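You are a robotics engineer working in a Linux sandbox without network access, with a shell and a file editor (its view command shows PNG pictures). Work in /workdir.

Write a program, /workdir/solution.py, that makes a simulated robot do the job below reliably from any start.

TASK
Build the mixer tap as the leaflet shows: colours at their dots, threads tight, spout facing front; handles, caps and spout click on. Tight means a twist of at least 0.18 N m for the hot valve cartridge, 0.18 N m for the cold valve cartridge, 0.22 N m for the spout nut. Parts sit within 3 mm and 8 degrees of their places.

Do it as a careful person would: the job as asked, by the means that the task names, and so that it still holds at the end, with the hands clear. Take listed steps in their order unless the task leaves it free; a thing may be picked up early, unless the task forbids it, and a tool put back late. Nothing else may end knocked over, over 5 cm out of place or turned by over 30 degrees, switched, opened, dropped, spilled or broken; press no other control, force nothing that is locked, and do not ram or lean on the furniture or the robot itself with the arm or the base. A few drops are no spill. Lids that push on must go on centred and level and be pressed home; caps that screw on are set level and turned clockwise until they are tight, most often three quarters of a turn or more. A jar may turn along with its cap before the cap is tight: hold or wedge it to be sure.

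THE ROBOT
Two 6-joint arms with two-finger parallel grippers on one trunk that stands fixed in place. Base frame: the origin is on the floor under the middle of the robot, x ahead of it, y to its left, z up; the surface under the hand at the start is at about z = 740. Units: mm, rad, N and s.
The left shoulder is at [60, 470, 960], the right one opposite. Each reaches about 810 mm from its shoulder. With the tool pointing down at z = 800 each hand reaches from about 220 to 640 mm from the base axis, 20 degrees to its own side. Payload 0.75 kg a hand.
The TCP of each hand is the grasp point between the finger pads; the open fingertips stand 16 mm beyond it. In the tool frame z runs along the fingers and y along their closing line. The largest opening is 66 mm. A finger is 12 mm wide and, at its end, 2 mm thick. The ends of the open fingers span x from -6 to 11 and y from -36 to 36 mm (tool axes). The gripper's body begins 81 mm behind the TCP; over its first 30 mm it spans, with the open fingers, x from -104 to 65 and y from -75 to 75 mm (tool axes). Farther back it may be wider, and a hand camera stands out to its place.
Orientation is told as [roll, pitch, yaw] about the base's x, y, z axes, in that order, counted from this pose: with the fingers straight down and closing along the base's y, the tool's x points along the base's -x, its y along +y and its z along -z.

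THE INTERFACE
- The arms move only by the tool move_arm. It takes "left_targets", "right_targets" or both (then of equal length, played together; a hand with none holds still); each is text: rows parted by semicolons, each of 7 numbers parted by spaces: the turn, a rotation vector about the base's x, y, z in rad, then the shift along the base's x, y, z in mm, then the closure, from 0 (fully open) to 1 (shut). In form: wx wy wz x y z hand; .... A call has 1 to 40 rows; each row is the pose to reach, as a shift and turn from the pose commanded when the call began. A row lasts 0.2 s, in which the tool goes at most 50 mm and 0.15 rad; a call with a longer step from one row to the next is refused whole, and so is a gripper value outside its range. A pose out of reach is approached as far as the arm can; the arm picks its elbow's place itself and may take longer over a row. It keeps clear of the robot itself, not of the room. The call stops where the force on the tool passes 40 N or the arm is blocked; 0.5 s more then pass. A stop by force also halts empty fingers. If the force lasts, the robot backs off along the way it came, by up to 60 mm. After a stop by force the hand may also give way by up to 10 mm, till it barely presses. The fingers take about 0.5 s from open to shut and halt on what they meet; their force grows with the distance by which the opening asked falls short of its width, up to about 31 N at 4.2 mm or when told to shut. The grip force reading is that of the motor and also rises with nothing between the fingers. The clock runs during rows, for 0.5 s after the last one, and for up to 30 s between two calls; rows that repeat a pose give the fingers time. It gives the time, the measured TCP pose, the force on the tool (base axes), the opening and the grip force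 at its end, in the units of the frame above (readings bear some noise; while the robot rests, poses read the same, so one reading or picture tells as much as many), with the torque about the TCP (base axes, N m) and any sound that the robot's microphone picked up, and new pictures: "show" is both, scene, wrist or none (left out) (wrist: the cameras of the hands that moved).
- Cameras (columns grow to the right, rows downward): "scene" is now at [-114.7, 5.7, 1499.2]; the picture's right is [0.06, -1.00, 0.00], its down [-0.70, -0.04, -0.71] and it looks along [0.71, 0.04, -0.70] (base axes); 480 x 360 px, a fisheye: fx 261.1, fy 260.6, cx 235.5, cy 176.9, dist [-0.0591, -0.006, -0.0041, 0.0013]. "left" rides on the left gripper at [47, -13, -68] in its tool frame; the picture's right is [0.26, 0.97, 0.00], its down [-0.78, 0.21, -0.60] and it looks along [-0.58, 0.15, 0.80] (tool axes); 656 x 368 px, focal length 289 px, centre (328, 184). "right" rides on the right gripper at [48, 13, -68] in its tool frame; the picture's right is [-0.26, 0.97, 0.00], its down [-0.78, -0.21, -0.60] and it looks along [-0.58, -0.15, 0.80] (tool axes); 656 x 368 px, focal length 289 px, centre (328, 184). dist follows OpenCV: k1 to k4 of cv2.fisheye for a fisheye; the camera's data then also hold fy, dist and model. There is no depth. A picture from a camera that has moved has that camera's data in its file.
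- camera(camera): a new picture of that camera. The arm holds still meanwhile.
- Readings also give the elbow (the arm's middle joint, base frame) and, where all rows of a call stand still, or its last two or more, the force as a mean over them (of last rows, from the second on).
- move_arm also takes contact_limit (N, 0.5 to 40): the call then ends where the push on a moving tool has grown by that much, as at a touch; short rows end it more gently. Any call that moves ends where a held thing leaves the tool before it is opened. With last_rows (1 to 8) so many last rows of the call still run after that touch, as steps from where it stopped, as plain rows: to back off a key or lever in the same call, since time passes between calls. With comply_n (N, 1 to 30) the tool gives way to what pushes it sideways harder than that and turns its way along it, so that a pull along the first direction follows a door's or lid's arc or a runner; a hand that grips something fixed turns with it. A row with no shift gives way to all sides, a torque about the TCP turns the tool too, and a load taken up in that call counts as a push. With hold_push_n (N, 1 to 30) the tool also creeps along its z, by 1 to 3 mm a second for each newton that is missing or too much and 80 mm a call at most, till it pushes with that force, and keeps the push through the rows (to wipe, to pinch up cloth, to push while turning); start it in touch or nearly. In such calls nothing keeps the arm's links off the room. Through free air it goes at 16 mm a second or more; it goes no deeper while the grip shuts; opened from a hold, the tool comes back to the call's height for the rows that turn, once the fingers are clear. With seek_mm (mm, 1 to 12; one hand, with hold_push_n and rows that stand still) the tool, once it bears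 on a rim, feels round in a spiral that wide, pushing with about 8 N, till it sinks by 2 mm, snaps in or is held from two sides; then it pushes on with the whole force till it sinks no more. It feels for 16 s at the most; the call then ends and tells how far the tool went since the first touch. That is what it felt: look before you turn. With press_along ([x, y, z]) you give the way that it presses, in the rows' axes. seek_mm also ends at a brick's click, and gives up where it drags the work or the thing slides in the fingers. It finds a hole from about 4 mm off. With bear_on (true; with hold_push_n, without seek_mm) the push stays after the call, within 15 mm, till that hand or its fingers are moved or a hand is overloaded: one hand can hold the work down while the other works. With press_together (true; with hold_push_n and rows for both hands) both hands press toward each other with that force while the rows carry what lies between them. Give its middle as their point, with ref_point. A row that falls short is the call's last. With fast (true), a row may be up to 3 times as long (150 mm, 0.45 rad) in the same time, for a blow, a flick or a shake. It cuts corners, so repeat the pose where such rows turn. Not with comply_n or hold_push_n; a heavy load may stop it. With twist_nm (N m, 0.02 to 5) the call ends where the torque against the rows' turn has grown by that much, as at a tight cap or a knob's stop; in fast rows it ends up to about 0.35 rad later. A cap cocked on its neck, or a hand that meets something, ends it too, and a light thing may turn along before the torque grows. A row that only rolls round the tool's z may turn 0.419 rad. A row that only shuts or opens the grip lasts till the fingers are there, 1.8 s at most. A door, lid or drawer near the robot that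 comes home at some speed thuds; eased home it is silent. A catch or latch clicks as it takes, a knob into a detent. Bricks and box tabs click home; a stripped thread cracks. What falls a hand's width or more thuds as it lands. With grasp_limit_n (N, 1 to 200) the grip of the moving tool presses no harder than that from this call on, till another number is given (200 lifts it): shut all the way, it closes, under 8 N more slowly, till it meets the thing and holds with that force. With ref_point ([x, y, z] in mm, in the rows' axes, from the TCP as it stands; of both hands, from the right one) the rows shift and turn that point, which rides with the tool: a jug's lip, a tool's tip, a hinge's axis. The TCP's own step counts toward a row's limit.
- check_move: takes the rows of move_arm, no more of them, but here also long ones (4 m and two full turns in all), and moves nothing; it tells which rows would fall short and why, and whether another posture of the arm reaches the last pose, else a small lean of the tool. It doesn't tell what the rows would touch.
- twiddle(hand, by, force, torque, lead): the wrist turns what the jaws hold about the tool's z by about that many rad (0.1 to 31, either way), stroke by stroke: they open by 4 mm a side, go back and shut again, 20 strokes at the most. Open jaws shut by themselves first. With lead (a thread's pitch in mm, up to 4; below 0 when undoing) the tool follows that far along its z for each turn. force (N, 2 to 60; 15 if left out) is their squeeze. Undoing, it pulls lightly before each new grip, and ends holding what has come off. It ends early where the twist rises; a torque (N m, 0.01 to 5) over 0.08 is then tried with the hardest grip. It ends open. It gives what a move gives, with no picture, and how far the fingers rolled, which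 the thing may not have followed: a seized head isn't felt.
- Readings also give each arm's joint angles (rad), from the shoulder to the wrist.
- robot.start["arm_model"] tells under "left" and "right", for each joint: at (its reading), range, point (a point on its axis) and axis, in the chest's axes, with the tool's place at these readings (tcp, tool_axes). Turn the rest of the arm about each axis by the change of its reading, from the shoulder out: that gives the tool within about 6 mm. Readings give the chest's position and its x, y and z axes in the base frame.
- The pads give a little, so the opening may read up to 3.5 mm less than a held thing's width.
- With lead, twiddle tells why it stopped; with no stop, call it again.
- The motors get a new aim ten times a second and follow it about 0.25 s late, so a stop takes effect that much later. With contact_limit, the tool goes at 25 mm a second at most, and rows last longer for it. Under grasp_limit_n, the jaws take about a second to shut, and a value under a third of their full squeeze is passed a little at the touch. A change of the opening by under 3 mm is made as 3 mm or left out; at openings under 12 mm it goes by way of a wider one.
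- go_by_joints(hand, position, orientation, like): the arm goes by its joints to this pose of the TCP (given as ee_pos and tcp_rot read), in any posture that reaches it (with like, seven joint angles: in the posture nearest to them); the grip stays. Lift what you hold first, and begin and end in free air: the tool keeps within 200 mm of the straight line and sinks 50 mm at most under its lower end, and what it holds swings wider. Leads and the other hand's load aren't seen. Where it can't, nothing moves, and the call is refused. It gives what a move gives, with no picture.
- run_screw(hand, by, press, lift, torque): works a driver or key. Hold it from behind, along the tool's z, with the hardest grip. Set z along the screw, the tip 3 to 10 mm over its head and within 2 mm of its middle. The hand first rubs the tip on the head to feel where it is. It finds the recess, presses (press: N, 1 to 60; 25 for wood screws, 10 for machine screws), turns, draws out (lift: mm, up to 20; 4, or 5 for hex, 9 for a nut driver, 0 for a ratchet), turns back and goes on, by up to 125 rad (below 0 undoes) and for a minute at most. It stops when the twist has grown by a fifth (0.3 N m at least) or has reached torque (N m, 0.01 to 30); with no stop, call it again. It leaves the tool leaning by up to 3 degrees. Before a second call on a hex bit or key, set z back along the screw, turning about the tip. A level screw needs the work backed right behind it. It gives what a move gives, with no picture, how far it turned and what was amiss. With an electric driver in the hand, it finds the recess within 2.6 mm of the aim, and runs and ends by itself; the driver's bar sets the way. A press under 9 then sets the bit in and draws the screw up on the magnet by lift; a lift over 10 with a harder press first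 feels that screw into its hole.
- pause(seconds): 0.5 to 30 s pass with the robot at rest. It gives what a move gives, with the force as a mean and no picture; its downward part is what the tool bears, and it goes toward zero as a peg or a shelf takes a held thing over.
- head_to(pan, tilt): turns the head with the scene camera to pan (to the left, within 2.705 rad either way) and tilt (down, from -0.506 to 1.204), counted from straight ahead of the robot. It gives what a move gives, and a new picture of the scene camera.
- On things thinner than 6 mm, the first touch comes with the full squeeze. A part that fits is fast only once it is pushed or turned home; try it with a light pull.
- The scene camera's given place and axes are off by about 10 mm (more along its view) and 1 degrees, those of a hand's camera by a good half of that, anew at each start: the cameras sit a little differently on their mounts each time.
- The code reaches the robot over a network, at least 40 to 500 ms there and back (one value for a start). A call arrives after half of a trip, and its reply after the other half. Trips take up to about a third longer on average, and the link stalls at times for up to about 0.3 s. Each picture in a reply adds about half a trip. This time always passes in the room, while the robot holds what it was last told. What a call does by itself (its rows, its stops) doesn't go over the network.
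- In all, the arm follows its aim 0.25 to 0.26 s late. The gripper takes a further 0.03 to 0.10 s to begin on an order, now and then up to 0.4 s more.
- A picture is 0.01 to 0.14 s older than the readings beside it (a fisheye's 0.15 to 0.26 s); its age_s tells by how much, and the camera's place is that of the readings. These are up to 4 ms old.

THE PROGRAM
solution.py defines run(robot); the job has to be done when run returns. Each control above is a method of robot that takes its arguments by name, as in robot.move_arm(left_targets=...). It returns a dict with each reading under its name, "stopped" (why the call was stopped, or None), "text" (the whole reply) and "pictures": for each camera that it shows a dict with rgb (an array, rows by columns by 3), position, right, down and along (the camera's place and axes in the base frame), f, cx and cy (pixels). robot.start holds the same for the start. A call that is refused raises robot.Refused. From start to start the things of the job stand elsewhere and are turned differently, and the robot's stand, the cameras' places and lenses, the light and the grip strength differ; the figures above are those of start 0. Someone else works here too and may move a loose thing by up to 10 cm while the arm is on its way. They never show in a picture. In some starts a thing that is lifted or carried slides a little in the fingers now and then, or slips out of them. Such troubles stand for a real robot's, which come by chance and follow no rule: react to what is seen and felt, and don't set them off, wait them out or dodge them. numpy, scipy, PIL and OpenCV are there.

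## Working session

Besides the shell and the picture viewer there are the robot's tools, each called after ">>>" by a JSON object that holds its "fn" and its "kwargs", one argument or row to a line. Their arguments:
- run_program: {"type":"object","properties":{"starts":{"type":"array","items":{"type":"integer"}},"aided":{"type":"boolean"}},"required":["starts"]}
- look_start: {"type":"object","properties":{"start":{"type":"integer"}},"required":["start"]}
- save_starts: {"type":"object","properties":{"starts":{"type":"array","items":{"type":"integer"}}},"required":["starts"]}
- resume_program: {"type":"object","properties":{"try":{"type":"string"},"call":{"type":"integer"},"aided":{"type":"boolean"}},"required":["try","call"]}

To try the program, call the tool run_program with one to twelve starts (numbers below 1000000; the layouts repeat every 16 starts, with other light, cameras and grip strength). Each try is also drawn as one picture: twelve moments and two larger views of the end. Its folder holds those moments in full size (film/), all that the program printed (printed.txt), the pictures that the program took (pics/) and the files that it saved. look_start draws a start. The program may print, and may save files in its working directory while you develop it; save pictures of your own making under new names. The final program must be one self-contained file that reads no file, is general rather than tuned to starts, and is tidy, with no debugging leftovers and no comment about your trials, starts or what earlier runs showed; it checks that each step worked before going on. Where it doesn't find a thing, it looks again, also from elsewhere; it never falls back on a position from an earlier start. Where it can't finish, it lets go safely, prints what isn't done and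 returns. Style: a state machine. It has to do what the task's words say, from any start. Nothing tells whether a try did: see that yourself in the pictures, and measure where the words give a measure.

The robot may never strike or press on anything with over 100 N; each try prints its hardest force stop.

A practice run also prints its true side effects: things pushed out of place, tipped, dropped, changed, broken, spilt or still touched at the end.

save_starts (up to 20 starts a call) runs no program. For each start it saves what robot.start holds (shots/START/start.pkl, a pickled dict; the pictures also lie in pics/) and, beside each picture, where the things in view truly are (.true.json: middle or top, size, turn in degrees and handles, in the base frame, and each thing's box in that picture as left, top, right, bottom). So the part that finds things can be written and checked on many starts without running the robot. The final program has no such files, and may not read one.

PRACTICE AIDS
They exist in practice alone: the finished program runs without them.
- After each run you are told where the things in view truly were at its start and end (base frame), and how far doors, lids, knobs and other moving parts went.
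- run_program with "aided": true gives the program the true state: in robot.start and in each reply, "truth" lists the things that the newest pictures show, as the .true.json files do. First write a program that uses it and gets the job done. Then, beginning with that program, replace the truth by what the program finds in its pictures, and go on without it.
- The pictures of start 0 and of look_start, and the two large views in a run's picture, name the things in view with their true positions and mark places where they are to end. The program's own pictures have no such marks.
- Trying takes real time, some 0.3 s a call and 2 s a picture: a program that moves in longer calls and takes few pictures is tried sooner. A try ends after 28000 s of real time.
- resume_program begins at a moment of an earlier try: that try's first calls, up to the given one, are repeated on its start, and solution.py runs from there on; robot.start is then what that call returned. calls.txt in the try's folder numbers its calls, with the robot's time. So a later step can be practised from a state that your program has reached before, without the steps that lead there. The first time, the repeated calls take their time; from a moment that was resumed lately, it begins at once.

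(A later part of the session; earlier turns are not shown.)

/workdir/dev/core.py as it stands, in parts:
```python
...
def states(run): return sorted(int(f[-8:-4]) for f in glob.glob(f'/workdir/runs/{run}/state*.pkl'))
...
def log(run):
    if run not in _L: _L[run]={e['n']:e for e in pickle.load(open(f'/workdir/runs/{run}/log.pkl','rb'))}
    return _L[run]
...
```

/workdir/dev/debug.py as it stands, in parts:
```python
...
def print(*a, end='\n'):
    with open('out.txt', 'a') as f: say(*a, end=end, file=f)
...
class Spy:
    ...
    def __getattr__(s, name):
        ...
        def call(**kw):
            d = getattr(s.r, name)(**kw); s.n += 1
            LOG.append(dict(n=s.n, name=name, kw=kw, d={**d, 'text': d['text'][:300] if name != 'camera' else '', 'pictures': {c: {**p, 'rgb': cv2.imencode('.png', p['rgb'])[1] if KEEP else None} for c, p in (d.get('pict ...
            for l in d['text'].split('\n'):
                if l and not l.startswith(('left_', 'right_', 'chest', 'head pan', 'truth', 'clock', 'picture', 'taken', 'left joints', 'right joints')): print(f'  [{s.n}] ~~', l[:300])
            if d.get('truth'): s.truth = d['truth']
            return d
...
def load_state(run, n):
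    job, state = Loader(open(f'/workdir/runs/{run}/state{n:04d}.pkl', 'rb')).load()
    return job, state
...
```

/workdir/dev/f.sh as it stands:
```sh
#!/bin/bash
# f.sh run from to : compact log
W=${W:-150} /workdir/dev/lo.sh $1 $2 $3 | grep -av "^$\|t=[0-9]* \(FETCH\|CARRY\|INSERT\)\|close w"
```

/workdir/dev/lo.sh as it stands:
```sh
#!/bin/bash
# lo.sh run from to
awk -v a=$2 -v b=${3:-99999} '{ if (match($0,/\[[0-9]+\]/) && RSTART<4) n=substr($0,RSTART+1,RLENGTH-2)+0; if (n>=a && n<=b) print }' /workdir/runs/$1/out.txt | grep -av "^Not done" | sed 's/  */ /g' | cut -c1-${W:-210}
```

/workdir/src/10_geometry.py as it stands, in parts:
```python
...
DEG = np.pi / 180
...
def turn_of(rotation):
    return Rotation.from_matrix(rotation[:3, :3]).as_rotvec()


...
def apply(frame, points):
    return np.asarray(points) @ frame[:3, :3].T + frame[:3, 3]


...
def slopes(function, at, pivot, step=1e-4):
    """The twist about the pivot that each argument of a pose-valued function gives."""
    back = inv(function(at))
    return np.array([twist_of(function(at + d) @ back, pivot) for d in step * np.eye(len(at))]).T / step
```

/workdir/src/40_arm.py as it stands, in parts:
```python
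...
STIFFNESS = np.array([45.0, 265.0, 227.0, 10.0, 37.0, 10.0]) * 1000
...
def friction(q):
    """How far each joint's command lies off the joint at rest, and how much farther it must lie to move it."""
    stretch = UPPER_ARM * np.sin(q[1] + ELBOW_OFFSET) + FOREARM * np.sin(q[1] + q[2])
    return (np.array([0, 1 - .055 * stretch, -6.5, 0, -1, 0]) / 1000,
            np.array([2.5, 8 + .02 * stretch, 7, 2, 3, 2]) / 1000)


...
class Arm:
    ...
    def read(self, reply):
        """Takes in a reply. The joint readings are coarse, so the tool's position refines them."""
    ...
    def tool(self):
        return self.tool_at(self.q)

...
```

>>> {"fn": "run_program", "kwargs": {
  "starts": [2,3],
  "aided": true
}}

```text
start 2: the program ran to its end; ended at 1814 s after 864 calls; force stops 0; side effects: none; picture: runs/039_start2/film.png
truly, at the start (base frame, mm): valve seal middle [429.0, 345.0, 743.0], turned 142.0 degrees; chrome shroud middle [647.0, 362.0, 759.0], turned -46.0 degrees; valve seal middle [427.0, -137.0, 743.0], turned 47.0 degrees; chrome shroud middle [370.0, -253.0, 759.0], turned 178.0 degrees; nylon gland ring middle [520.0, -179.0, 743.0], turned -3.0 degrees; spout nut middle [698.0, -201.0, 750.0], turned -91.0 degrees; swan neck spout middle [539.0, -260.0, 835.0], turned -90.0 degrees; hot valve cartridge middle [444.0, 434.0, 753.0], turned 127.0 degrees; cold valve cartridge middle [506.0, 208.0, 753.0], turned 150.0 degrees; hot cross handle middle [333.0, 201.0, 755.0], turned -49.0 degrees; cold cross handle middle [283.0, -227.0, 755.0], turned -32.0 degrees; hot index cap middle [590.0, 57.0, 746.0], turned -103.0 degrees; cold index cap middle [599.0, -54.0, 746.0], turned -41.0 degrees
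truly, at the end (base frame, mm): chrome shroud middle [490.0, 126.0, 801.0], turned -66.0 degrees; chrome shroud middle [490.0, -25.0, 801.0], turned -2.0 degrees; nylon gland ring middle [490.0, 50.0, 801.0], turned 67.0 degrees; spout nut middle [490.0, 50.0, 798.0], turned -90.0 degrees; swan neck spout middle [539.0, -259.0, 835.0], turned -90.0 degrees; hot cross handle middle [490.0, 126.0, 841.0], turned 90.0 degrees; cold cross handle middle [490.0, -26.0, 841.0], turned -179.0 degrees; hot index cap middle [490.0, 126.0, 857.0], turned -31.0 degrees; cold index cap middle [490.0, -26.0, 856.0], turned -29.0 degrees
left ['spout'] clock 1814
real 1060 cpu 76 calls 864

start 3: the program ran to its end; ended at 1680 s after 906 calls; force stops 1, the hardest at 40 N; side effects: none; picture: runs/039_start3/film.png
truly, at the start (base frame, mm): valve seal middle [289.0, 185.0, 743.0], turned 174.0 degrees; chrome shroud middle [312.0, 5.0, 759.0], turned -98.0 degrees; valve seal middle [393.0, 41.0, 743.0], turned 17.0 degrees; chrome shroud middle [427.0, -182.0, 759.0], turned -141.0 degrees; nylon gland ring middle [419.0, 288.0, 743.0], turned -18.0 degrees; spout nut middle [367.0, 149.0, 750.0], turned -75.0 degrees; swan neck spout middle [539.0, -260.0, 835.0], turned -90.0 degrees; hot valve cartridge middle [595.0, 383.0, 753.0], turned 85.0 degrees; cold valve cartridge middle [577.0, 21.0, 753.0], turned 3.0 degrees; hot cross handle middle [624.0, 150.0, 755.0], turned -142.0 degrees; cold cross handle middle [287.0, -266.0, 755.0], turned -20.0 degrees; hot index cap middle [627.0, 225.0, 746.0], turned -112.0 degrees; cold index cap middle [527.0, -165.0, 746.0], turned 125.0 degrees
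truly, at the end (base frame, mm): chrome shroud middle [490.0, 126.0, 801.0], turned -82.0 degrees; chrome shroud middle [491.0, -25.0, 801.0], turned 44.0 degrees; spout nut middle [490.0, 50.0, 798.0], turned 135.0 degrees; swan neck spout middle [451.0, 50.0, 865.0], turned -90.0 degrees; hot cross handle middle [490.0, 126.0, 841.0], turned -179.0 degrees; cold cross handle middle [490.0, -26.0, 841.0], turned -179.0 degrees; hot index cap middle [490.0, 126.0, 856.0], turned -142.0 degrees; cold index cap middle [490.0, -26.0, 856.0], turned -144.0 degrees
left [] clock 1680
real 1064 cpu 130 calls 906
```

```bash
cd /workdir; for s in 2 3; do echo == $s; grep -a "^[A-Z_]*: \|measured\|plan \|press" runs/039_start$s/out.txt | cut -c1-170; done
```

```text
== 2
    plan left 5.9 at [599.  67. 745.] pick h120 l-30 put h170 l-30 to [360.   0. 740.] cpu 9.6
    plan left 0.6 at [437. 355. 744.] pick h-20 l-10 put h70 l-10 to [499. 137. 790.] cpu 10.2
    measured seal (array([ 0.1, -0. ,  0. ]), array([ 0.2, -0.2, -0.8]))
    plan right 1.1 at [ 435. -127.  744.] pick h100 l20 put h50 l20 to [498. -15. 790.] cpu 1.1
    measured seal (array([ 0.5, -0.7,  0. ]), array([-0.2, -0.3, -0.5]))
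    plan left 2.9 at [449. 450. 753.] pick h-51 l-18 put h-10 l70 to [499. 137. 783.] cpu 0.6
    measured red cartridge (array([0.2, 0.4, 0. ]), array([ 0.1,  0. , -0.8]))
    measured red cartridge (array([ 0.2,  0.4, -0. ]), array([ 0.1, -0. , -1.3]))
    plan left 4.9 at [508. 222. 753.] pick h-31 l-11 put h-0 l80 to [498. -15. 783.] cpu 5.9
    measured blue cartridge (array([ 0.1,  0.3, -0. ]), array([-0. ,  0.2, -0.6]))
    measured blue cartridge (array([0.2, 0.2, 0. ]), array([-0. , -0. , -0.9]))
    plan right 3.4 at [ 528. -169.  744.] pick h-30 l30 put h40 l30 to [498.  61. 798.] cpu 1.3
    measured gland ring (array([-0.1, -0.4, -0. ]), array([0.5, 0.3, 0.5]))
    plan right 3.9 at [ 703. -192.  753.] pick h-130 l-30 put h-120 l-30 to [498.  61. 794.] cpu 0.6
    measured nut (array([-0.,  0.,  0.]), array([-0. , -0.1, -0.1]))
    measured nut (array([ 0.1, -0.5,  0. ]), array([ 0.3, -0. , -0.5]))
    plan left 0.4 at [653. 372. 766.] pick h-10 l20 put h-30 l20 to [499. 137. 782.] cpu 2.6
    measured shroud (array([-0.,  0., -0.]), array([ 0.4, -0.6, -0. ]))
    plan right 0.7 at [ 377. -243.  766.] pick h30 l-20 put h-150 l-20 to [498. -15. 782.] cpu 1.0
    measured shroud (array([ 0.1, -0.2,  0. ]), array([ 0.5,  0.4, -0.5]))
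    plan left 0.3 at [342. 211. 759.] pick h75 l10 put h-45 l10 to [499. 137. 828.] cpu 0.2
    plan left 0.4 at [342. 212. 759.] pick h-177 l10 put h-45 l10 to [499. 137. 828.] cpu 0.1
  [746] press True foot [-0.6  0.1 82.6] tilt 1.2
    measured red handle (array([ 0.1,  0.1, -0.3]), array([ 0.4, -0.2, -1.6]))
    plan right 0.7 at [ 291. -217.  759.] pick h-155 l20 put h45 l20 to [498. -15. 828.] cpu 0.1
  [781] press True foot [-0.6 -0.4 83.5] tilt 1.2
    measured blue handle (array([-0.2,  0.4,  0.7]), array([ 0.2,  0.2, -1.6]))
    plan left 2.5 at [360.   0. 745.] pick h-60 l10 put h-40 l10 to [499. 137. 852.] cpu 1.8
  [807] press True foot [ -0.3   0.4 110.4] tilt 0.6
    measured red cap (array([ 0.2, -0.3,  0. ]), array([0.1, 0.2, 0.9]))
    plan right 5.5 at [607. -44. 745.] pick h70 l40 put h80 l40 to [498. -15. 852.] cpu 1.3
  [839] press True foot [ -0.4  -1.9 110.3] tilt 1.3
    measured blue cap (array([-0.4,  0.3, -0. ]), array([ 0.1,  0. , -0.3]))
    plan right 3.6 at [ 586. -250.  846.] pick h-90 l-40 put h-90 l-40 to [498.  61. 779.] cpu 1.6
  [854] ~~ stopped in row 7 (right hand): the arm was blocked; the commanded pose is now the measured one
CARRY: the right arm was stopped: stopped in row 7 (right hand): the arm was blocked; the commanded pose is now the measured one
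SURVEY: the spout was not found
SURVEY: the spout was not found
SURVEY: the spout was not found
SURVEY: the spout was not found
SURVEY: the spout was not found
SURVEY: the spout was not found
SURVEY: the spout was not found
== 3
    plan left 9.9 at [573.  38. 753.] pick h-179 l-22 put h-72 l-23 to [253. 122. 753.] cpu 46.2
    plan left 0.4 at [382.  56. 744.] pick h-50 l10 put h-40 l10 to [479. 141. 790.] cpu 9.3
    measured seal (array([ 0. , -0.1,  0. ]), array([ 0.3, -0.3, -0.7]))
    plan left 1.6 at [277. 202. 744.] pick h-50 l-30 put h140 l-30 to [478. -11. 790.] cpu 1.1
    measured seal (array([ 0.2, -0.1, -0. ]), array([ 0.2, -0.2, -0.4]))
    plan left 5.1 at [590. 405. 753.] pick h-97 l-19 put h-10 l70 to [479. 141. 783.] cpu 6.0
FETCH: the left hand did not get to its place
    plan left 7.8 at [587. 405. 753.] pick h-96 l11 put h-120 l10 to [372. 100. 753.] cpu 10.1
    plan left 4.9 at [595. 404. 753.] pick h-96 l-19 put h-10 l70 to [479. 141. 783.] cpu 7.4
    measured red cartridge (array([ 0.3,  0.4, -0. ]), array([-0. , -0.1, -0.8]))
    measured red cartridge (array([0.2, 0.1, 0. ]), array([-0. , -0.1, -1.2]))
    plan left 2.8 at [260. 100. 753.] pick h-72 l-30 put h-10 l60 to [478. -11. 783.] cpu 0.5
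    measured blue cartridge (array([0.3, 0.2, 0. ]), array([-0. ,  0.1, -0.6]))
    measured blue cartridge (array([-0.4,  0. , -0. ]), array([ 0.1,  0.1, -0.8]))
    plan left 2.0 at [409. 303. 744.] pick h-30 l-20 put h160 l-20 to [479.  65. 798.] cpu 1.3
    measured gland ring (array([-0.1, -0.2, -0. ]), array([ 0.6, -0.1,  0.6]))
    plan left 0.7 at [356. 165. 753.] pick h-60 l-20 put h160 l-20 to [479.  65. 794.] cpu 1.0
    measured nut (array([ 0.2, -0.2, -0. ]), array([ 0.1, -0.2, -0.2]))
    measured nut (array([-0.1, -0.5, -0. ]), array([ 0.1, -0.1, -0.3]))
    plan left 0.1 at [300.  21. 766.] pick h-60 l10 put h-40 l10 to [479. 141. 782.] cpu 3.2
    measured shroud (array([-0.2, -0.3, -0. ]), array([0., 0., 0.]))
    plan right 0.7 at [ 413. -166.  766.] pick h60 l-20 put h-120 l-20 to [478. -11. 782.] cpu 0.9
    measured shroud (array([ 0.2, -0.7,  0. ]), array([ 0.6,  0.6, -0.1]))
    plan left 2.2 at [613. 167. 759.] pick h-8 l20 put h-45 l20 to [479. 141. 828.] cpu 0.1
  [748] press True foot [ 0.6 -0.1 84.1] tilt 0.5
    measured red handle (array([0. , 0. , 0.9]), array([ 0. , -0.3, -1.2]))
    plan right 0.8 at [ 272. -250.  759.] pick h-158 l20 put h45 l20 to [478. -11. 828.] cpu 0.1
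  [785] press True foot [ 0.  -0.4 83.9] tilt 1.5
    measured blue handle (array([-0.4, -0.1,  1.1]), array([ 0.2,  0.5, -1.1]))
    plan left 3.1 at [620. 237. 745.] pick h-20 l20 put h-40 l20 to [479. 141. 852.] cpu 1.4
  [812] press True foot [ -0.2   0.4 109.8] tilt 1.2
    measured red cap (array([-0. , -0.6,  0. ]), array([-0. , -0.3,  0.1]))
    plan right 3.5 at [ 515. -150.  745.] pick h-40 l20 put h50 l20 to [478. -11. 852.] cpu 1.4
  [845] press True foot [  0.4  -0.2 110.1] tilt 1.3
    measured blue cap (array([ 0.2, -0.3,  0. ]), array([-0. ,  0.2,  0.1]))
    plan right 3.7 at [ 564. -238.  846.] pick h-90 l-40 put h-90 l-40 to [479.  65. 779.] cpu 1.2
  [861] ~~ stopped in row 6 (right hand): the force on the tool passed its limit at 40 N (the readings are from after the stop); the commanded pose is now the measured on
FETCH: the right arm was stopped: stopped in row 6 (right hand): the force on the tool passed its limit at 40 N (the readings are from after the stop); the commanded pose
INSERT: the right hand did not get to its place
  [899] press True foot [ 2.8 -1.3 41.8] tilt 1.2
    measured spout (array([-0.4, -0.3,  1. ]), array([0.4, 0.4, 3. ]))
```

View /workdir/runs/039_start3/film.png

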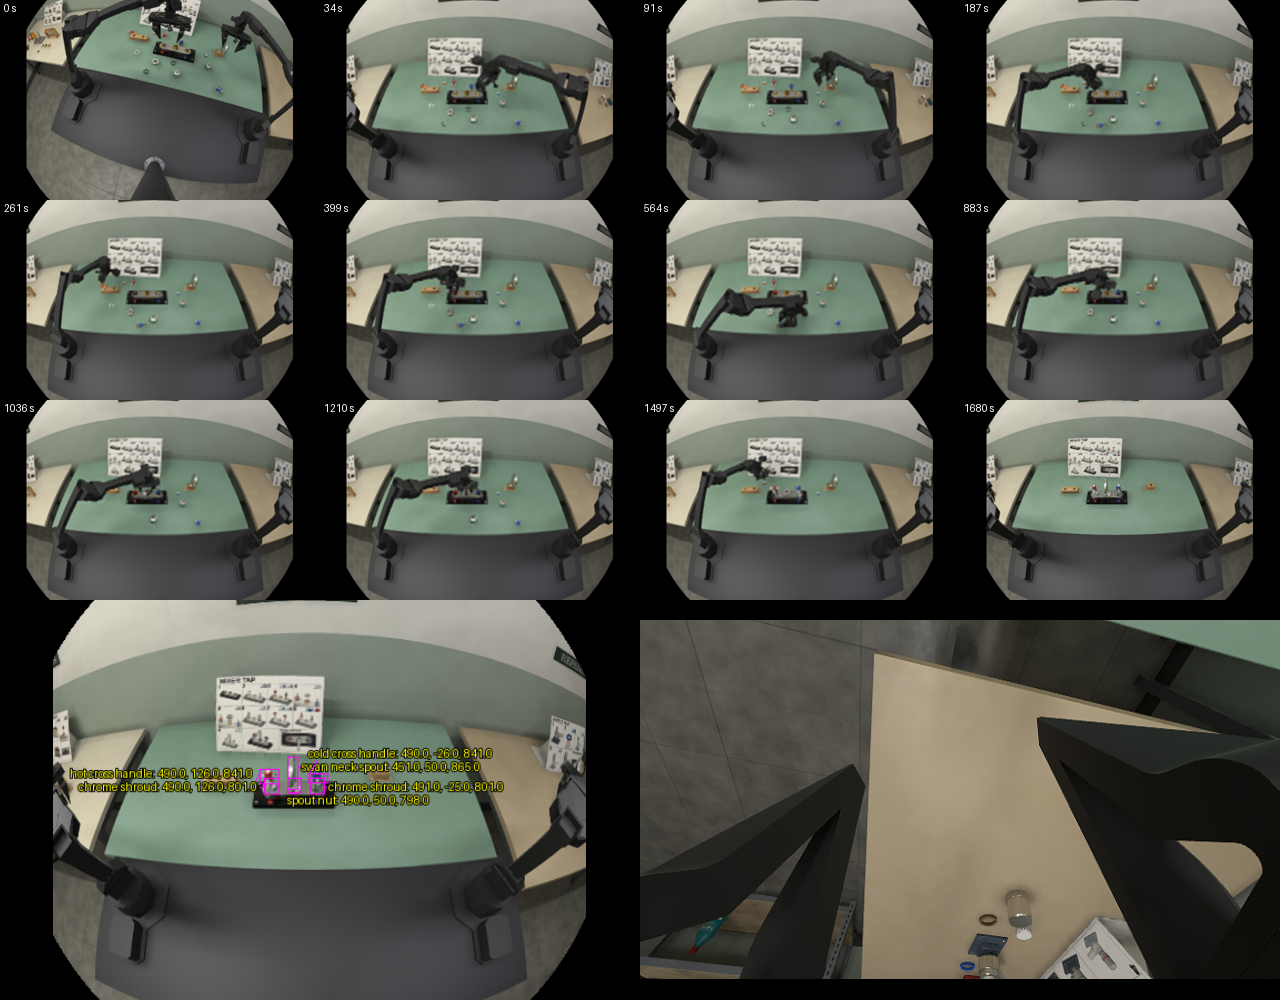

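```bash
cd /workdir && dev/f.sh 039_start2 845 858; echo; dev/f.sh 039_start3 850 906; cat dev/sh.py | head -30; cat dev/tr.py
```

```text
 [845] fit see_body 1.00 90 r[ 0. -0. -0.] t[0. 0. 0.2]
 [845] fit measure 0.76 31 r[-0.1 1. 0. ] t[-0.2 0. 0.1]
 measured blue cap (array([-0.4, 0.3, -0. ]), array([ 0.1, 0. , -0.3]))
 truth [('hot index cap', [490.0, 126.0, 857.0], 0, -31.0), ('cold index cap', [490.0, -26.0, 856.0], 0, -29.0)]
[845] t=1773 CHOOSE spout
 plan right 3.6 at [ 586. -250. 846.] pick h-90 l-40 put h-90 l-40 to [498. 61. 779.] cpu 1.6
 [847] fit see_body 0.00 0 r[0. 0. 0.] t[0. 0. 0.]
 [847] fit see_part 0.85 124 r[-0.4 -0.3 0.3] t[-0.5 0.8 -0.5]
 [851] come miss [ 0.6 -0.5 -0.7] a0.1
 [854] ~~ stops so far: 1
 [854] ~~ stopped in row 7 (right hand): the arm was blocked; the commanded pose is now the measured one
CARRY: the right arm was stopped: stopped in row 7 (right hand): the arm was blocked; the commanded pose is now the measured one
[854] t=1793 RECOVER spout
 [855] ~~ stops so far: 1
 [856] ~~ stops so far: 1
[856] t=1797 SURVEY spout
 [857] ~~ stops so far: 1
 [858] ~~ stops so far: 1
SURVEY: the spout was not found
[858] t=1804 RECOVER spout
[858] t=1804 SURVEY spout

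 [851] fit see_body 1.00 96 r[0. 0.1 0.2] t[-0.4 0.5 -0.1]
 [851] fit measure 0.73 30 r[ 0. -0.2 0. ] t[-0.3 0.2 0.1]
 [853] fit see_body 0.84 132 r[0. 0. 0.] t[-0.2 0.4 0. ]
 [853] fit measure 0.60 26 r[ 0.4 -0.2 0. ] t[-0.1 0. 0.6]
 measured blue cap (array([ 0.2, -0.3, 0. ]), array([-0. , 0.2, 0.1]))
 truth [('hot index cap', [490.0, 126.0, 856.0], 0, -142.0), ('cold index cap', [490.0, -26.0, 856.0], 0, -144.0)]
[853] t=1591 CHOOSE spout
 plan right 3.7 at [ 564. -238. 846.] pick h-90 l-40 put h-90 l-40 to [479. 65. 779.] cpu 1.2
 [855] fit see_body 0.00 0 r[0. 0. 0.] t[0. 0. 0.]
 [855] fit see_part 0.86 115 r[-1. -0.4 -0.9] t[ 1. -4.9 2. ]
 [859] come miss [-0.9 -0.6 -2.6] a0.5
 [861] ~~ stops so far: 1, the hardest at 40 N
 [861] ~~ stopped in row 6 (right hand): the force on the tool passed its limit at 40 N (the readings are from after the stop); the commanded pose is 
FETCH: the right arm was stopped: stopped in row 6 (right hand): the force on the tool passed its limit at 40 N (the readings are from after the stop)
[861] t=1607 RECOVER spout
 [862] ~~ stops so far: 1, the hardest at 40 N
 [863] ~~ stops so far: 1, the hardest at 40 N
 [864] ~~ stops so far: 1, the hardest at 40 N
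 [865] fit see_held 0.32 32 r[-0.6 0.2 -0.2] t[-2.2 0.5 5.3]
 [865] fit see_body 0.98 150 r[-0.1 -0.1 -0.5] t[ 0.5 -0.3 -0.1]
 [866] ~~ stops so far: 1, the hardest at 40 N
 [867] ~~ stops so far: 1, the hardest at 40 N
 [868] ~~ stops so far: 1, the hardest at 40 N
 [869] ~~ stops so far: 1, the hardest at 40 N
 [870] ~~ stops so far: 1, the hardest at 40 N
 [871] ~~ stops so far: 1, the hardest at 40 N
 [872] ~~ stops so far: 1, the hardest at 40 N
 [873] ~~ stops so far: 1, the hardest at 40 N
INSERT: the right hand did not get to its place
[873] t=1624 RECOVER spout
 [874] ~~ stops so far: 1, the hardest at 40 N
 [875] ~~ stops so far: 1, the hardest at 40 N
 [876] fit see_held 0.71 75 r[ 1.1 -0.9 -0.7] t[-6.4 -0.5 12.4]
 [876] fit see_body 0.99 154 r[-0. -0. -0.] t[-0.1 -0. -0. ]
 [877] ~~ stops so far: 1, the hardest at 40 N
 [878] ~~ stops so far: 1, the hardest at 40 N
 [879] ~~ stops so far: 1, the hardest at 40 N
 [880] ~~ stops so far: 1, the hardest at 40 N
 [880] come foot [ 0.3 -0.3 73.9] tilt 0.1
 [881] fit see_held 0.49 50 r[ 1.2 -1. -0.7] t[-6.2 3.5 7. ]
 [881] fit see_body 0.99 150 r[-0. -0. -0.] t[ 0.2 -0.2 0. ]
 [881] sink foot [ 0.2 -0.2 73.9] tilt 0.1
 [882] ~~ stops so far: 1, the hardest at 40 N
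 [883] ~~ stops so far: 1, the hardest at 40 N
 [884] ~~ stops so far: 1, the hardest at 40 N
 [885] ~~ stops so far: 1, the hardest at 40 N
 [886] ~~ stops so far: 1, the hardest at 40 N
 [887] ~~ stops so far: 1, the hardest at 40 N
 [887] settle foot [ 1.4 -0.3 68.4] tilt 0.3
 [888] ~~ stops so far: 1, the hardest at 40 N
 [889] ~~ stops so far: 1, the hardest at 40 N
 [890] ~~ stops so far: 1, the hardest at 40 N
 [891] ~~ stops so far: 1, the hardest at 40 N
 [892] ~~ stops so far: 1, the hardest at 40 N
 [893] ~~ stops so far: 1, the hardest at 40 N
 [894] ~~ stops so far: 1, the hardest at 40 N
 [895] ~~ stops so far: 1, the hardest at 40 N
 [896] ~~ stops so far: 1, the hardest at 40 N
 [896] sink foot [ 3.3 1.9 43.5] tilt 0.4
 [897] ~~ stops so far: 1, the hardest at 40 N
 [898] ~~ heard: snap
 [898] ~~ stops so far: 1, the hardest at 40 N
 [899] ~~ stops so far: 1, the hardest at 40 N
 [899] press True foot [ 2.8 -1.3 41.8] tilt 1.2
 [900] ~~ stops so far: 1, the hardest at 40 N
 [901] ~~ stops so far: 1, the hardest at 40 N
[901] t=1659 INSPECT spout
 [902] ~~ stops so far: 1, the hardest at 40 N
 [903] fit see_body 1.00 104 r[ 0. -0. -0.] t[ 0. 0.2 -0.1]
 [903] fit measure 0.78 84 r[-1.4 0.4 2.7] t[1.1 3.2 1.7]
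 [904] ~~ stops so far: 1, the hardest at 40 N
 [905] fit see_body 1.00 31 r[0.1 0.2 0.1] t[-0.9 0.8 -0.7]
 [905] fit measure 0.83 85 r[-0.1 1.3 0. ] t[-1.5 -0.1 1.1]
 measured spout (array([-0.4, -0.3, 1. ]), array([0.4, 0.4, 3. ]))
 truth [('spout nut', [490.0, 50.0, 798.0], 0, 135.0), ('swan neck spout', [451.0, 50.0, 865.0], 0, -90.0)]
[905] t=1672 FINISH 
 [906] ~~ stops so far: 1, the hardest at 40 N
import sys,glob,cv2,numpy as np,argparse
a=argparse.ArgumentParser();a.add_argument('run');a.add_argument('ns',nargs='*');a.add_argument('-c',type=int,default=3);a.add_argument('-s',type=float,default=.5);a.add_argument('--crop');a.add_argument('--raw',action='store_true');a.add_argument('-g',type=float,default=1);a.add_argument('--last',type=int)
a=a.parse_args();d=glob.glob('/workdir/runs/'+(f'{int(a.run):03d}_*' if a.run.isdigit() else a.run))[0]
def want(n): return not a.ns or any((int(s.split('-')[0])<=n<=int(s.split('-')[-1])) if '_' not in s else False for s in a.ns)
ims=[]
if a.raw:
    import pickle
    for e in pickle.load(open(d+'/log.pkl','rb')):
        if want(e['n']):
            for c,p in (e['d'].get('pictures') or {}).items():
                if p['rgb'].ndim<3: p['rgb']=cv2.imdecode(p['rgb'],1)
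                im=p['rgb'][...,::-1] if c=='scene' else p['rgb'][::-1,::-1,::-1]
                ims.append((f"{e['n']}",cv2.resize(np.ascontiguousarray(im),None,fx=2,fy=2,interpolation=cv2.INTER_CUBIC)))
else:
    for f in sorted(glob.glob(d+'/o*.jpg')):
        k=f.split('/')[-1][1:-4]
        if want(int(k.split('_')[0])) or k.lstrip('0') in a.ns: ims.append((k if a.crop else '',cv2.imread(f)))
if a.last: ims=ims[-a.last:]
x0,y0,x1,y1=map(int,a.crop.split(',')) if a.crop else (0,0,9999,9999)
out=[]
for k,i in ims:
    i=cv2.resize((255*(i[y0:y1,x0:x1]/255)**a.g).astype(np.uint8),None,fx=a.s,fy=a.s,interpolation=cv2.INTER_AREA if a.s<1 else cv2.INTER_CUBIC);cv2.putText(i,k,(3,14),0,.5,(0,255,255),1);out.append(i)
h=max(i.shape[0] for i in out);w=max(i.shape[1] for i in out);W=np.zeros((h*((len(out)+a.c-1)//a.c),w*a.c,3),np.uint8)
for k,i in enumerate(out): W[k//a.c*h:k//a.c*h+i.shape[0],k%a.c*w:k%a.c*w+i.shape[1]]=i
cv2.imwrite('/workdir/pics/m.png',W);print(len(out),W.shape)
exec(open('/workdir/dev/core.py').read())
# trace: run state_n last
run=sys.argv[1]; a,b=int(sys.argv[2]),int(sys.argv[3]); n=max(s for s in states(run) if s<=a and load_state(run,s)[1] in ('insert','screw','fetch'))
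job,_=load_state(run,n); arm=job.arm or job.move.arm; L=log(run); held=job.held.place if job.held else np.eye(4)
for k in range(a,b+1):
    d=L[k]['d']
    if 'left_width' not in d: continue
    q=arm.q; arm.read(d); P=inv(job.seat(0))@arm.tool@held
    print(k,P[:3,3].round(1),'tilt',(P[:2,2]/DEG).round(1),'dq',((arm.q-q)*1e3).round().astype(int),'F',arm.force.round().astype(int),'w',arm.width,d['clock'],[t['centre']+[t['tilt']] for t in d.get('truth',[]) if job.step.name.split()[-1] in t['name']] if 0 else '')
```

```bash
cd /workdir && sed -i "s/'right joints'))/'right joints', 'stops so far'))/" dev/debug.py && python3 dev/sh.py 039_start3 855_1 865_0 876_0 881_0 903_1 905_1 -c 2 -s .6; cat > dev/t60.py <<'E'
exec(open('/workdir/dev/core.py').read())
for run,a,b in ('039_start2',846,856),('039_start3',854,864):
    job,_=load_state(run,max(s for s in states(run) if s<=a)); arm=job.arms[1]; L=log(run)
    for k in range(a,b+1):
        d=L[k]['d']
        if 'left_width' not in d: continue
        arm.read(d); print(k,arm.tool[:3,3].round(1),(turn_of(arm.tool)/DEG).round(1),'q',arm.q.round(3),'F',arm.force.round(),'w',arm.width,len(L[k]['kw'].get('right_targets','').split(';')))
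    print([ (t.name,t.place[:3,3].round(1),(turn_of(t.place)/DEG).round(1)) for t in job.bench.things if t.name in('stand','spout')])
E
python3 dev/t60.py
```

```text
6 (1326, 1574, 3)
846 [ 585.  -280.7  894.2] [-103.8 -106.   -40.5] q [0.09 0.66 1.3  0.78 1.17 1.36] F [ 2. -1.  1.] w 29.8 24
848 [ 586.1 -256.7  864.9] [-104.2 -106.1  -40.6] q [0.14 0.71 1.3  0.79 1.09 1.35] F [ 1. -0.  2.] w 29.8 4
849 [ 584.9 -256.6  856.9] [-104. -106.  -40.] q [0.14 0.72 1.31 0.8  1.08 1.34] F [-5. -1.  1.] w 29.8 3
850 [ 585.9 -256.2  851.8] [-104.  -105.9  -40.3] q [0.14 0.73 1.31 0.81 1.07 1.33] F [-3. -1.  2.] w 29.8 3
851 [ 585.9 -256.1  850.6] [-104.  -105.8  -40.1] q [0.14 0.74 1.3  0.81 1.07 1.33] F [-3.  1.  0.] w 29.8 2
852 [ 585.8 -256.   850.5] [-104.1 -105.7  -40.1] q [0.14 0.74 1.3  0.81 1.07 1.34] F [-4. -0.  3.] w 19.2 2
853 [ 583.  -259.1  853.8] [-105.7 -104.9  -36.6] q [0.14 0.73 1.29 0.76 1.11 1.41] F [ 25.   8. -28.] w 19.8 6
854 [ 584.6 -273.   872. ] [-108.4 -103.1  -31.1] q [0.13 0.73 1.21 0.68 1.21 1.52] F [ 5. -2.  1.] w 0.0 22
855 [ 587.7 -289.8  969.2] [-107.9 -103.8  -32.6] q [0.09 0.63 1.06 0.65 1.42 1.64] F [-1. -0. -4.] w 0.0 10
856 [ 587.4 -290.3  966.5] [-107.9 -103.7  -32.1] q [0.09 0.63 1.06 0.65 1.42 1.64] F [ 1. -0.  2.] w 0.0 1
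[('stand', array([ 587.5, -249.8,  740. ]), array([0. , 0. , 0.6])), ('spout', array([ 589.7, -249.2,  750.9]), array([ 0.2, -2.2, -0.2]))]
854 [ 562.3 -270.5  894.2] [-104.5 -105.4  -40.3] q [0.14 0.67 1.29 0.69 1.15 1.39] F [3. 0. 2.] w 29.8 29
856 [ 563.4 -252.   866.8] [-105.7 -105.6  -40.1] q [0.18 0.71 1.31 0.7  1.07 1.38] F [-2. -1.  1.] w 29.8 4
857 [ 564.4 -251.1  859.2] [-105.7 -105.6  -40.4] q [0.18 0.73 1.31 0.71 1.06 1.37] F [-2. -1.  1.] w 29.8 3
858 [ 565.2 -251.2  854.1] [-105.6 -105.7  -40.5] q [0.18 0.74 1.31 0.71 1.05 1.36] F [-1. -1.  1.] w 29.8 3
859 [ 563.4 -251.   851.7] [-105.4 -105.4  -39.9] q [0.18 0.74 1.31 0.71 1.06 1.36] F [-6. -1.  1.] w 29.8 2
860 [ 563.8 -251.3  851.7] [-105.6 -105.2  -39.9] q [0.18 0.74 1.31 0.71 1.06 1.36] F [-2. -0.  1.] w 19.0 2
861 [ 563.7 -253.6  856.1] [-105.9 -106.7  -37.3] q [0.18 0.74 1.27 0.66 1.09 1.41] F [ 4.  2. -4.] w 19.0 6
862 [ 568.  -252.   907.8] [-106.1 -106.7  -38.1] q [0.18 0.68 1.21 0.63 1.18 1.49] F [-0.  1. -5.] w 19.5 7
863 [ 566.9 -253.4  902.3] [-106.2 -106.8  -37.1] q [0.18 0.69 1.21 0.62 1.18 1.49] F [-1. -0.  0.] w 19.5 1
864 [479.9  56.2 929. ] [-104.8 -103.5  -38. ] q [0.75 0.93 0.68 0.51 1.07 2.17] F [3. 3. 1.] w 19.5 19
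[('stand', array([ 567., -247.,  740.]), array([-0. ,  0. , -1.4])), ('spout', array([ 566.8, -238.5,  751. ]), array([-0. , -2. , -0.1]))]
```

View /workdir/pics/m.png

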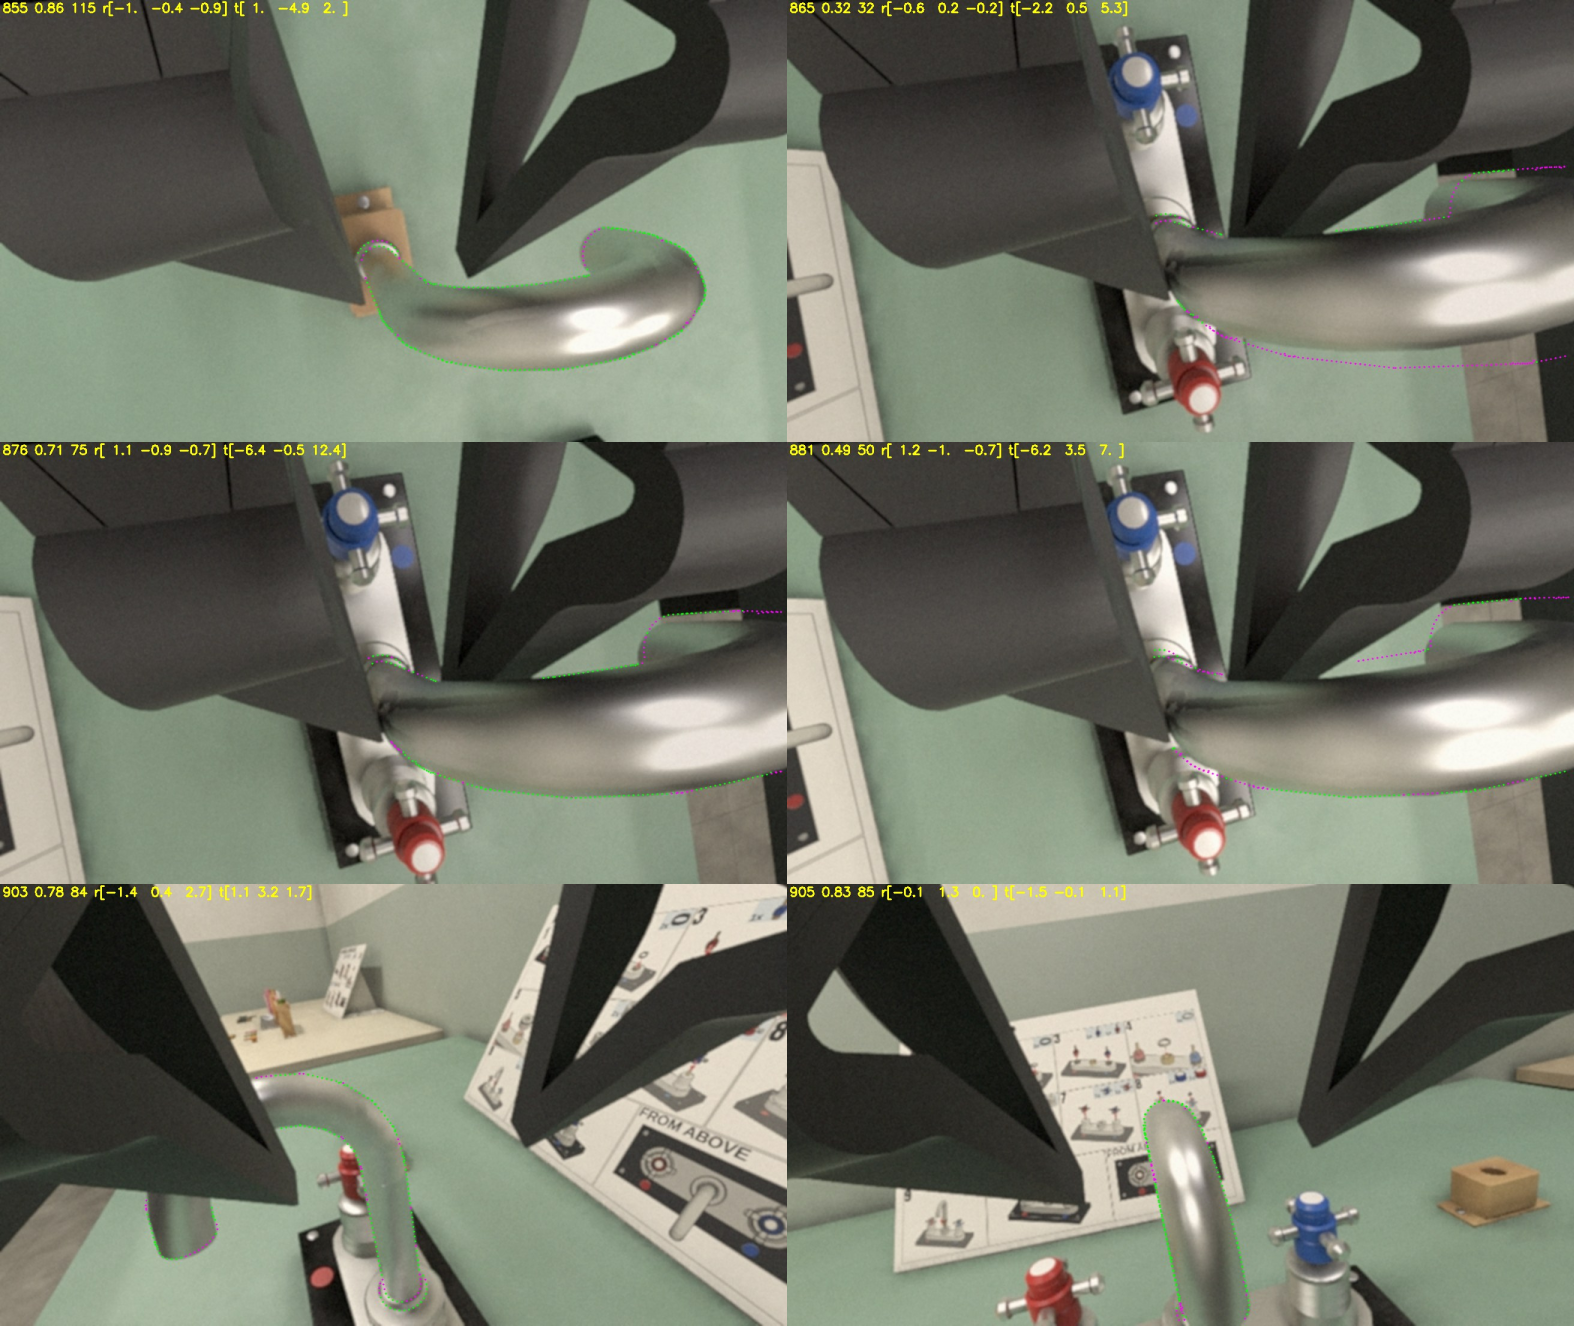

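```bash
cd /workdir && cat > dev/t61.py <<'E'
exec(open('/workdir/dev/core.py').read())
import collections
R=collections.defaultdict(list)
for run in '039_start2','039_start3','035_start2','035_start4','035_start7':
    for n in states(run):
        try: job,st=load_state(run,n)
        except Exception as e: continue
        if st not in('insert',) or not job.held: continue
        arm=job.arm; lag=arm.command-arm.q-friction(arm.q)[0]
        com=job.held.middle if job.held.name!='spout' else apply(job.held.place,[-30,0,100])
        lever=slopes(arm.tool_at,arm.q,apply(arm.tool,com))[5]/STIFFNESS
        R[job.held.name.split()[-1]].append((lag,lever))
for k,v in R.items():
    lag=np.array([a for a,b in v]);lev=np.array([b for a,b in v]); w=1/np.array([2.5,18,7,2,3,2])*1e3
    x=(lag*w*lev*w).sum()/((lev*w)**2).sum(); print(k,len(v),'W',round(x,2),'sd',round(1/np.sqrt(((lev*w)**2).sum()),2))
    if k=='spout': print(lag*1e3,lev*1e3)
E
python3 dev/t61.py; python3 dev/tr.py 039_start3 877 901
```

```text
seal 9 W -0.15 sd 0.36
cartridge 8 W 0.58 sd 0.13
ring 4 W 1.06 sd 0.4
nut 3 W 0.29 sd 0.44
shroud 8 W 0.71 sd 0.16
handle 4 W 0.36 sd 0.77
cap 4 W 0.24 sd 0.35
spout 2 W 0.37 sd 0.11
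[[  0.75  20.3    5.56   8.91  -1.93  -6.83]
 [  3.89  13.42 -12.51   1.13  12.53   6.08]] [[-0.   -2.43 -1.62 12.3  -1.48  1.96]
 [-0.   -2.43 -1.62 12.43 -1.44  1.97]]
877 [ 0.2 -1.7 80.5] tilt [-0.3  0.1] dq [  1 -58  74  12 -43  -9] F [12  9 -1] w 19.5 1630.3 
878 [ 1.1 -0.9 79.8] tilt [-0.6 -0.1] dq [ -1   2   0   4  -3 -10] F [-3 -3  0] w 19.5 1632.5 
879 [ 2.  -0.5 77.3] tilt [-0.6 -0.1] dq [ 0  4  1  0 -6  1] F [ 0 -1  1] w 19.5 1633.4 
880 [ 0.3 -0.3 73.9] tilt [-0.1 -0.1] dq [0 5 2 5 0 0] F [-5 -4 -1] w 19.5 1634.4 
882 [ 1.4  0.1 73.5] tilt [-0.4 -0.1] dq [ 0  1  0  0 -4 -5] F [0 0 1] w 19.5 1635.8 
883 [ 1.2  0.  72.3] tilt [-0.3 -0.1] dq [ 0  1  2  2 -2 -3] F [3 3 2] w 19.5 1636.7 
884 [-0.4 -0.3 74.7] tilt [-0.  0.] dq [  0   1 -10  -2  14   8] F [-10  -9  -2] w 19.5 1637.9 
885 [ 0.9  0.2 72.8] tilt [-0.2 -0.1] dq [ 0  3  1  0 -7 -3] F [3 1 0] w 19.5 1639.1 
886 [-2.3 -2.1 67.8] tilt [0.4 0.5] dq [0 4 4 0 7 0] F [-9 -9 -2] w 19.5 1640.1 
887 [ 1.5 -0.5 68.5] tilt [-0.4  0.1] dq [  0   1   0   0 -13  -9] F [ 0 -1  0] w 19.5 1641.0 
888 [ 2.8 -0.2 66.4] tilt [-0.3  0.1] dq [ 0  2  3  0 -9  4] F [2 1 2] w 19.5 1642.0 
889 [ 2.7 -1.  64.8] tilt [-0.4  0.2] dq [-2  4 -4  2  6 -9] F [-8 -9  2] w 19.5 1643.0 
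890 [ 3.4 -2.3 57.8] tilt [0.  0.5] dq [-3 14 -5  2  0 -2] F [-3 -3  0] w 19.5 1644.0 
891 [ 3.8 -1.2 55.3] tilt [-0.2  0.1] dq [ -1   0  10  12 -11 -21] F [5 3 2] w 19.5 1645.2 
892 [ 3.9 -1.1 51.3] tilt [-0.1  0. ] dq [-1  6  2  5 -5 -7] F [5 2 1] w 19.5 1646.1 
893 [ 3.8 -1.  46.2] tilt [-0.1  0. ] dq [ 0  5  7  5 -9 -7] F [4 1 2] w 19.5 1647.1 
894 [ 3.5 -0.4 43.9] tilt [ 0.1 -0. ] dq [ 0  5  0  4 -2 -3] F [-5 -7  3] w 19.5 1648.1 
895 [ 3.3  1.6 43.5] tilt [ 0.3 -0.3] dq [  0   8 -13   5   4   3] F [ -9 -10   3] w 19.5 1649.1 
896 [ 3.4  1.8 43.5] tilt [ 0.2 -0.3] dq [ 0  3 -6  0  5 -7] F [-6 -6  5] w 19.5 1650.3 
897 [ 5.6 -3.  42.8] tilt [-1.2  1.2] dq [  5  -6   1 -37   4   2] F [ 5  7 14] w 19.5 1652.2 
898 [ 4.6 -3.5 41.9] tilt [-1.7  1.6] dq [ 3 -1  3 -7  1 -7] F [ 2  7 15] w 19.5 1653.6 
899 [ 2.9 -1.4 41.9] tilt [-1.   0.8] dq [ -4   3   1  23   1 -12] F [-4 -4 -4] w 19.5 1656.4 
900 [ 3.   1.3 43.8] tilt [-0.3  0. ] dq [-2  0  0 14 -7 12] F [ 1  2 -1] w 30.5 1657.6 
901 [  4.1 -24.1  82.6] tilt [-0.4  0. ] dq [ -35 -116   91    3   41  -16] F [10  8  0] w 30.5 1659.4 
```

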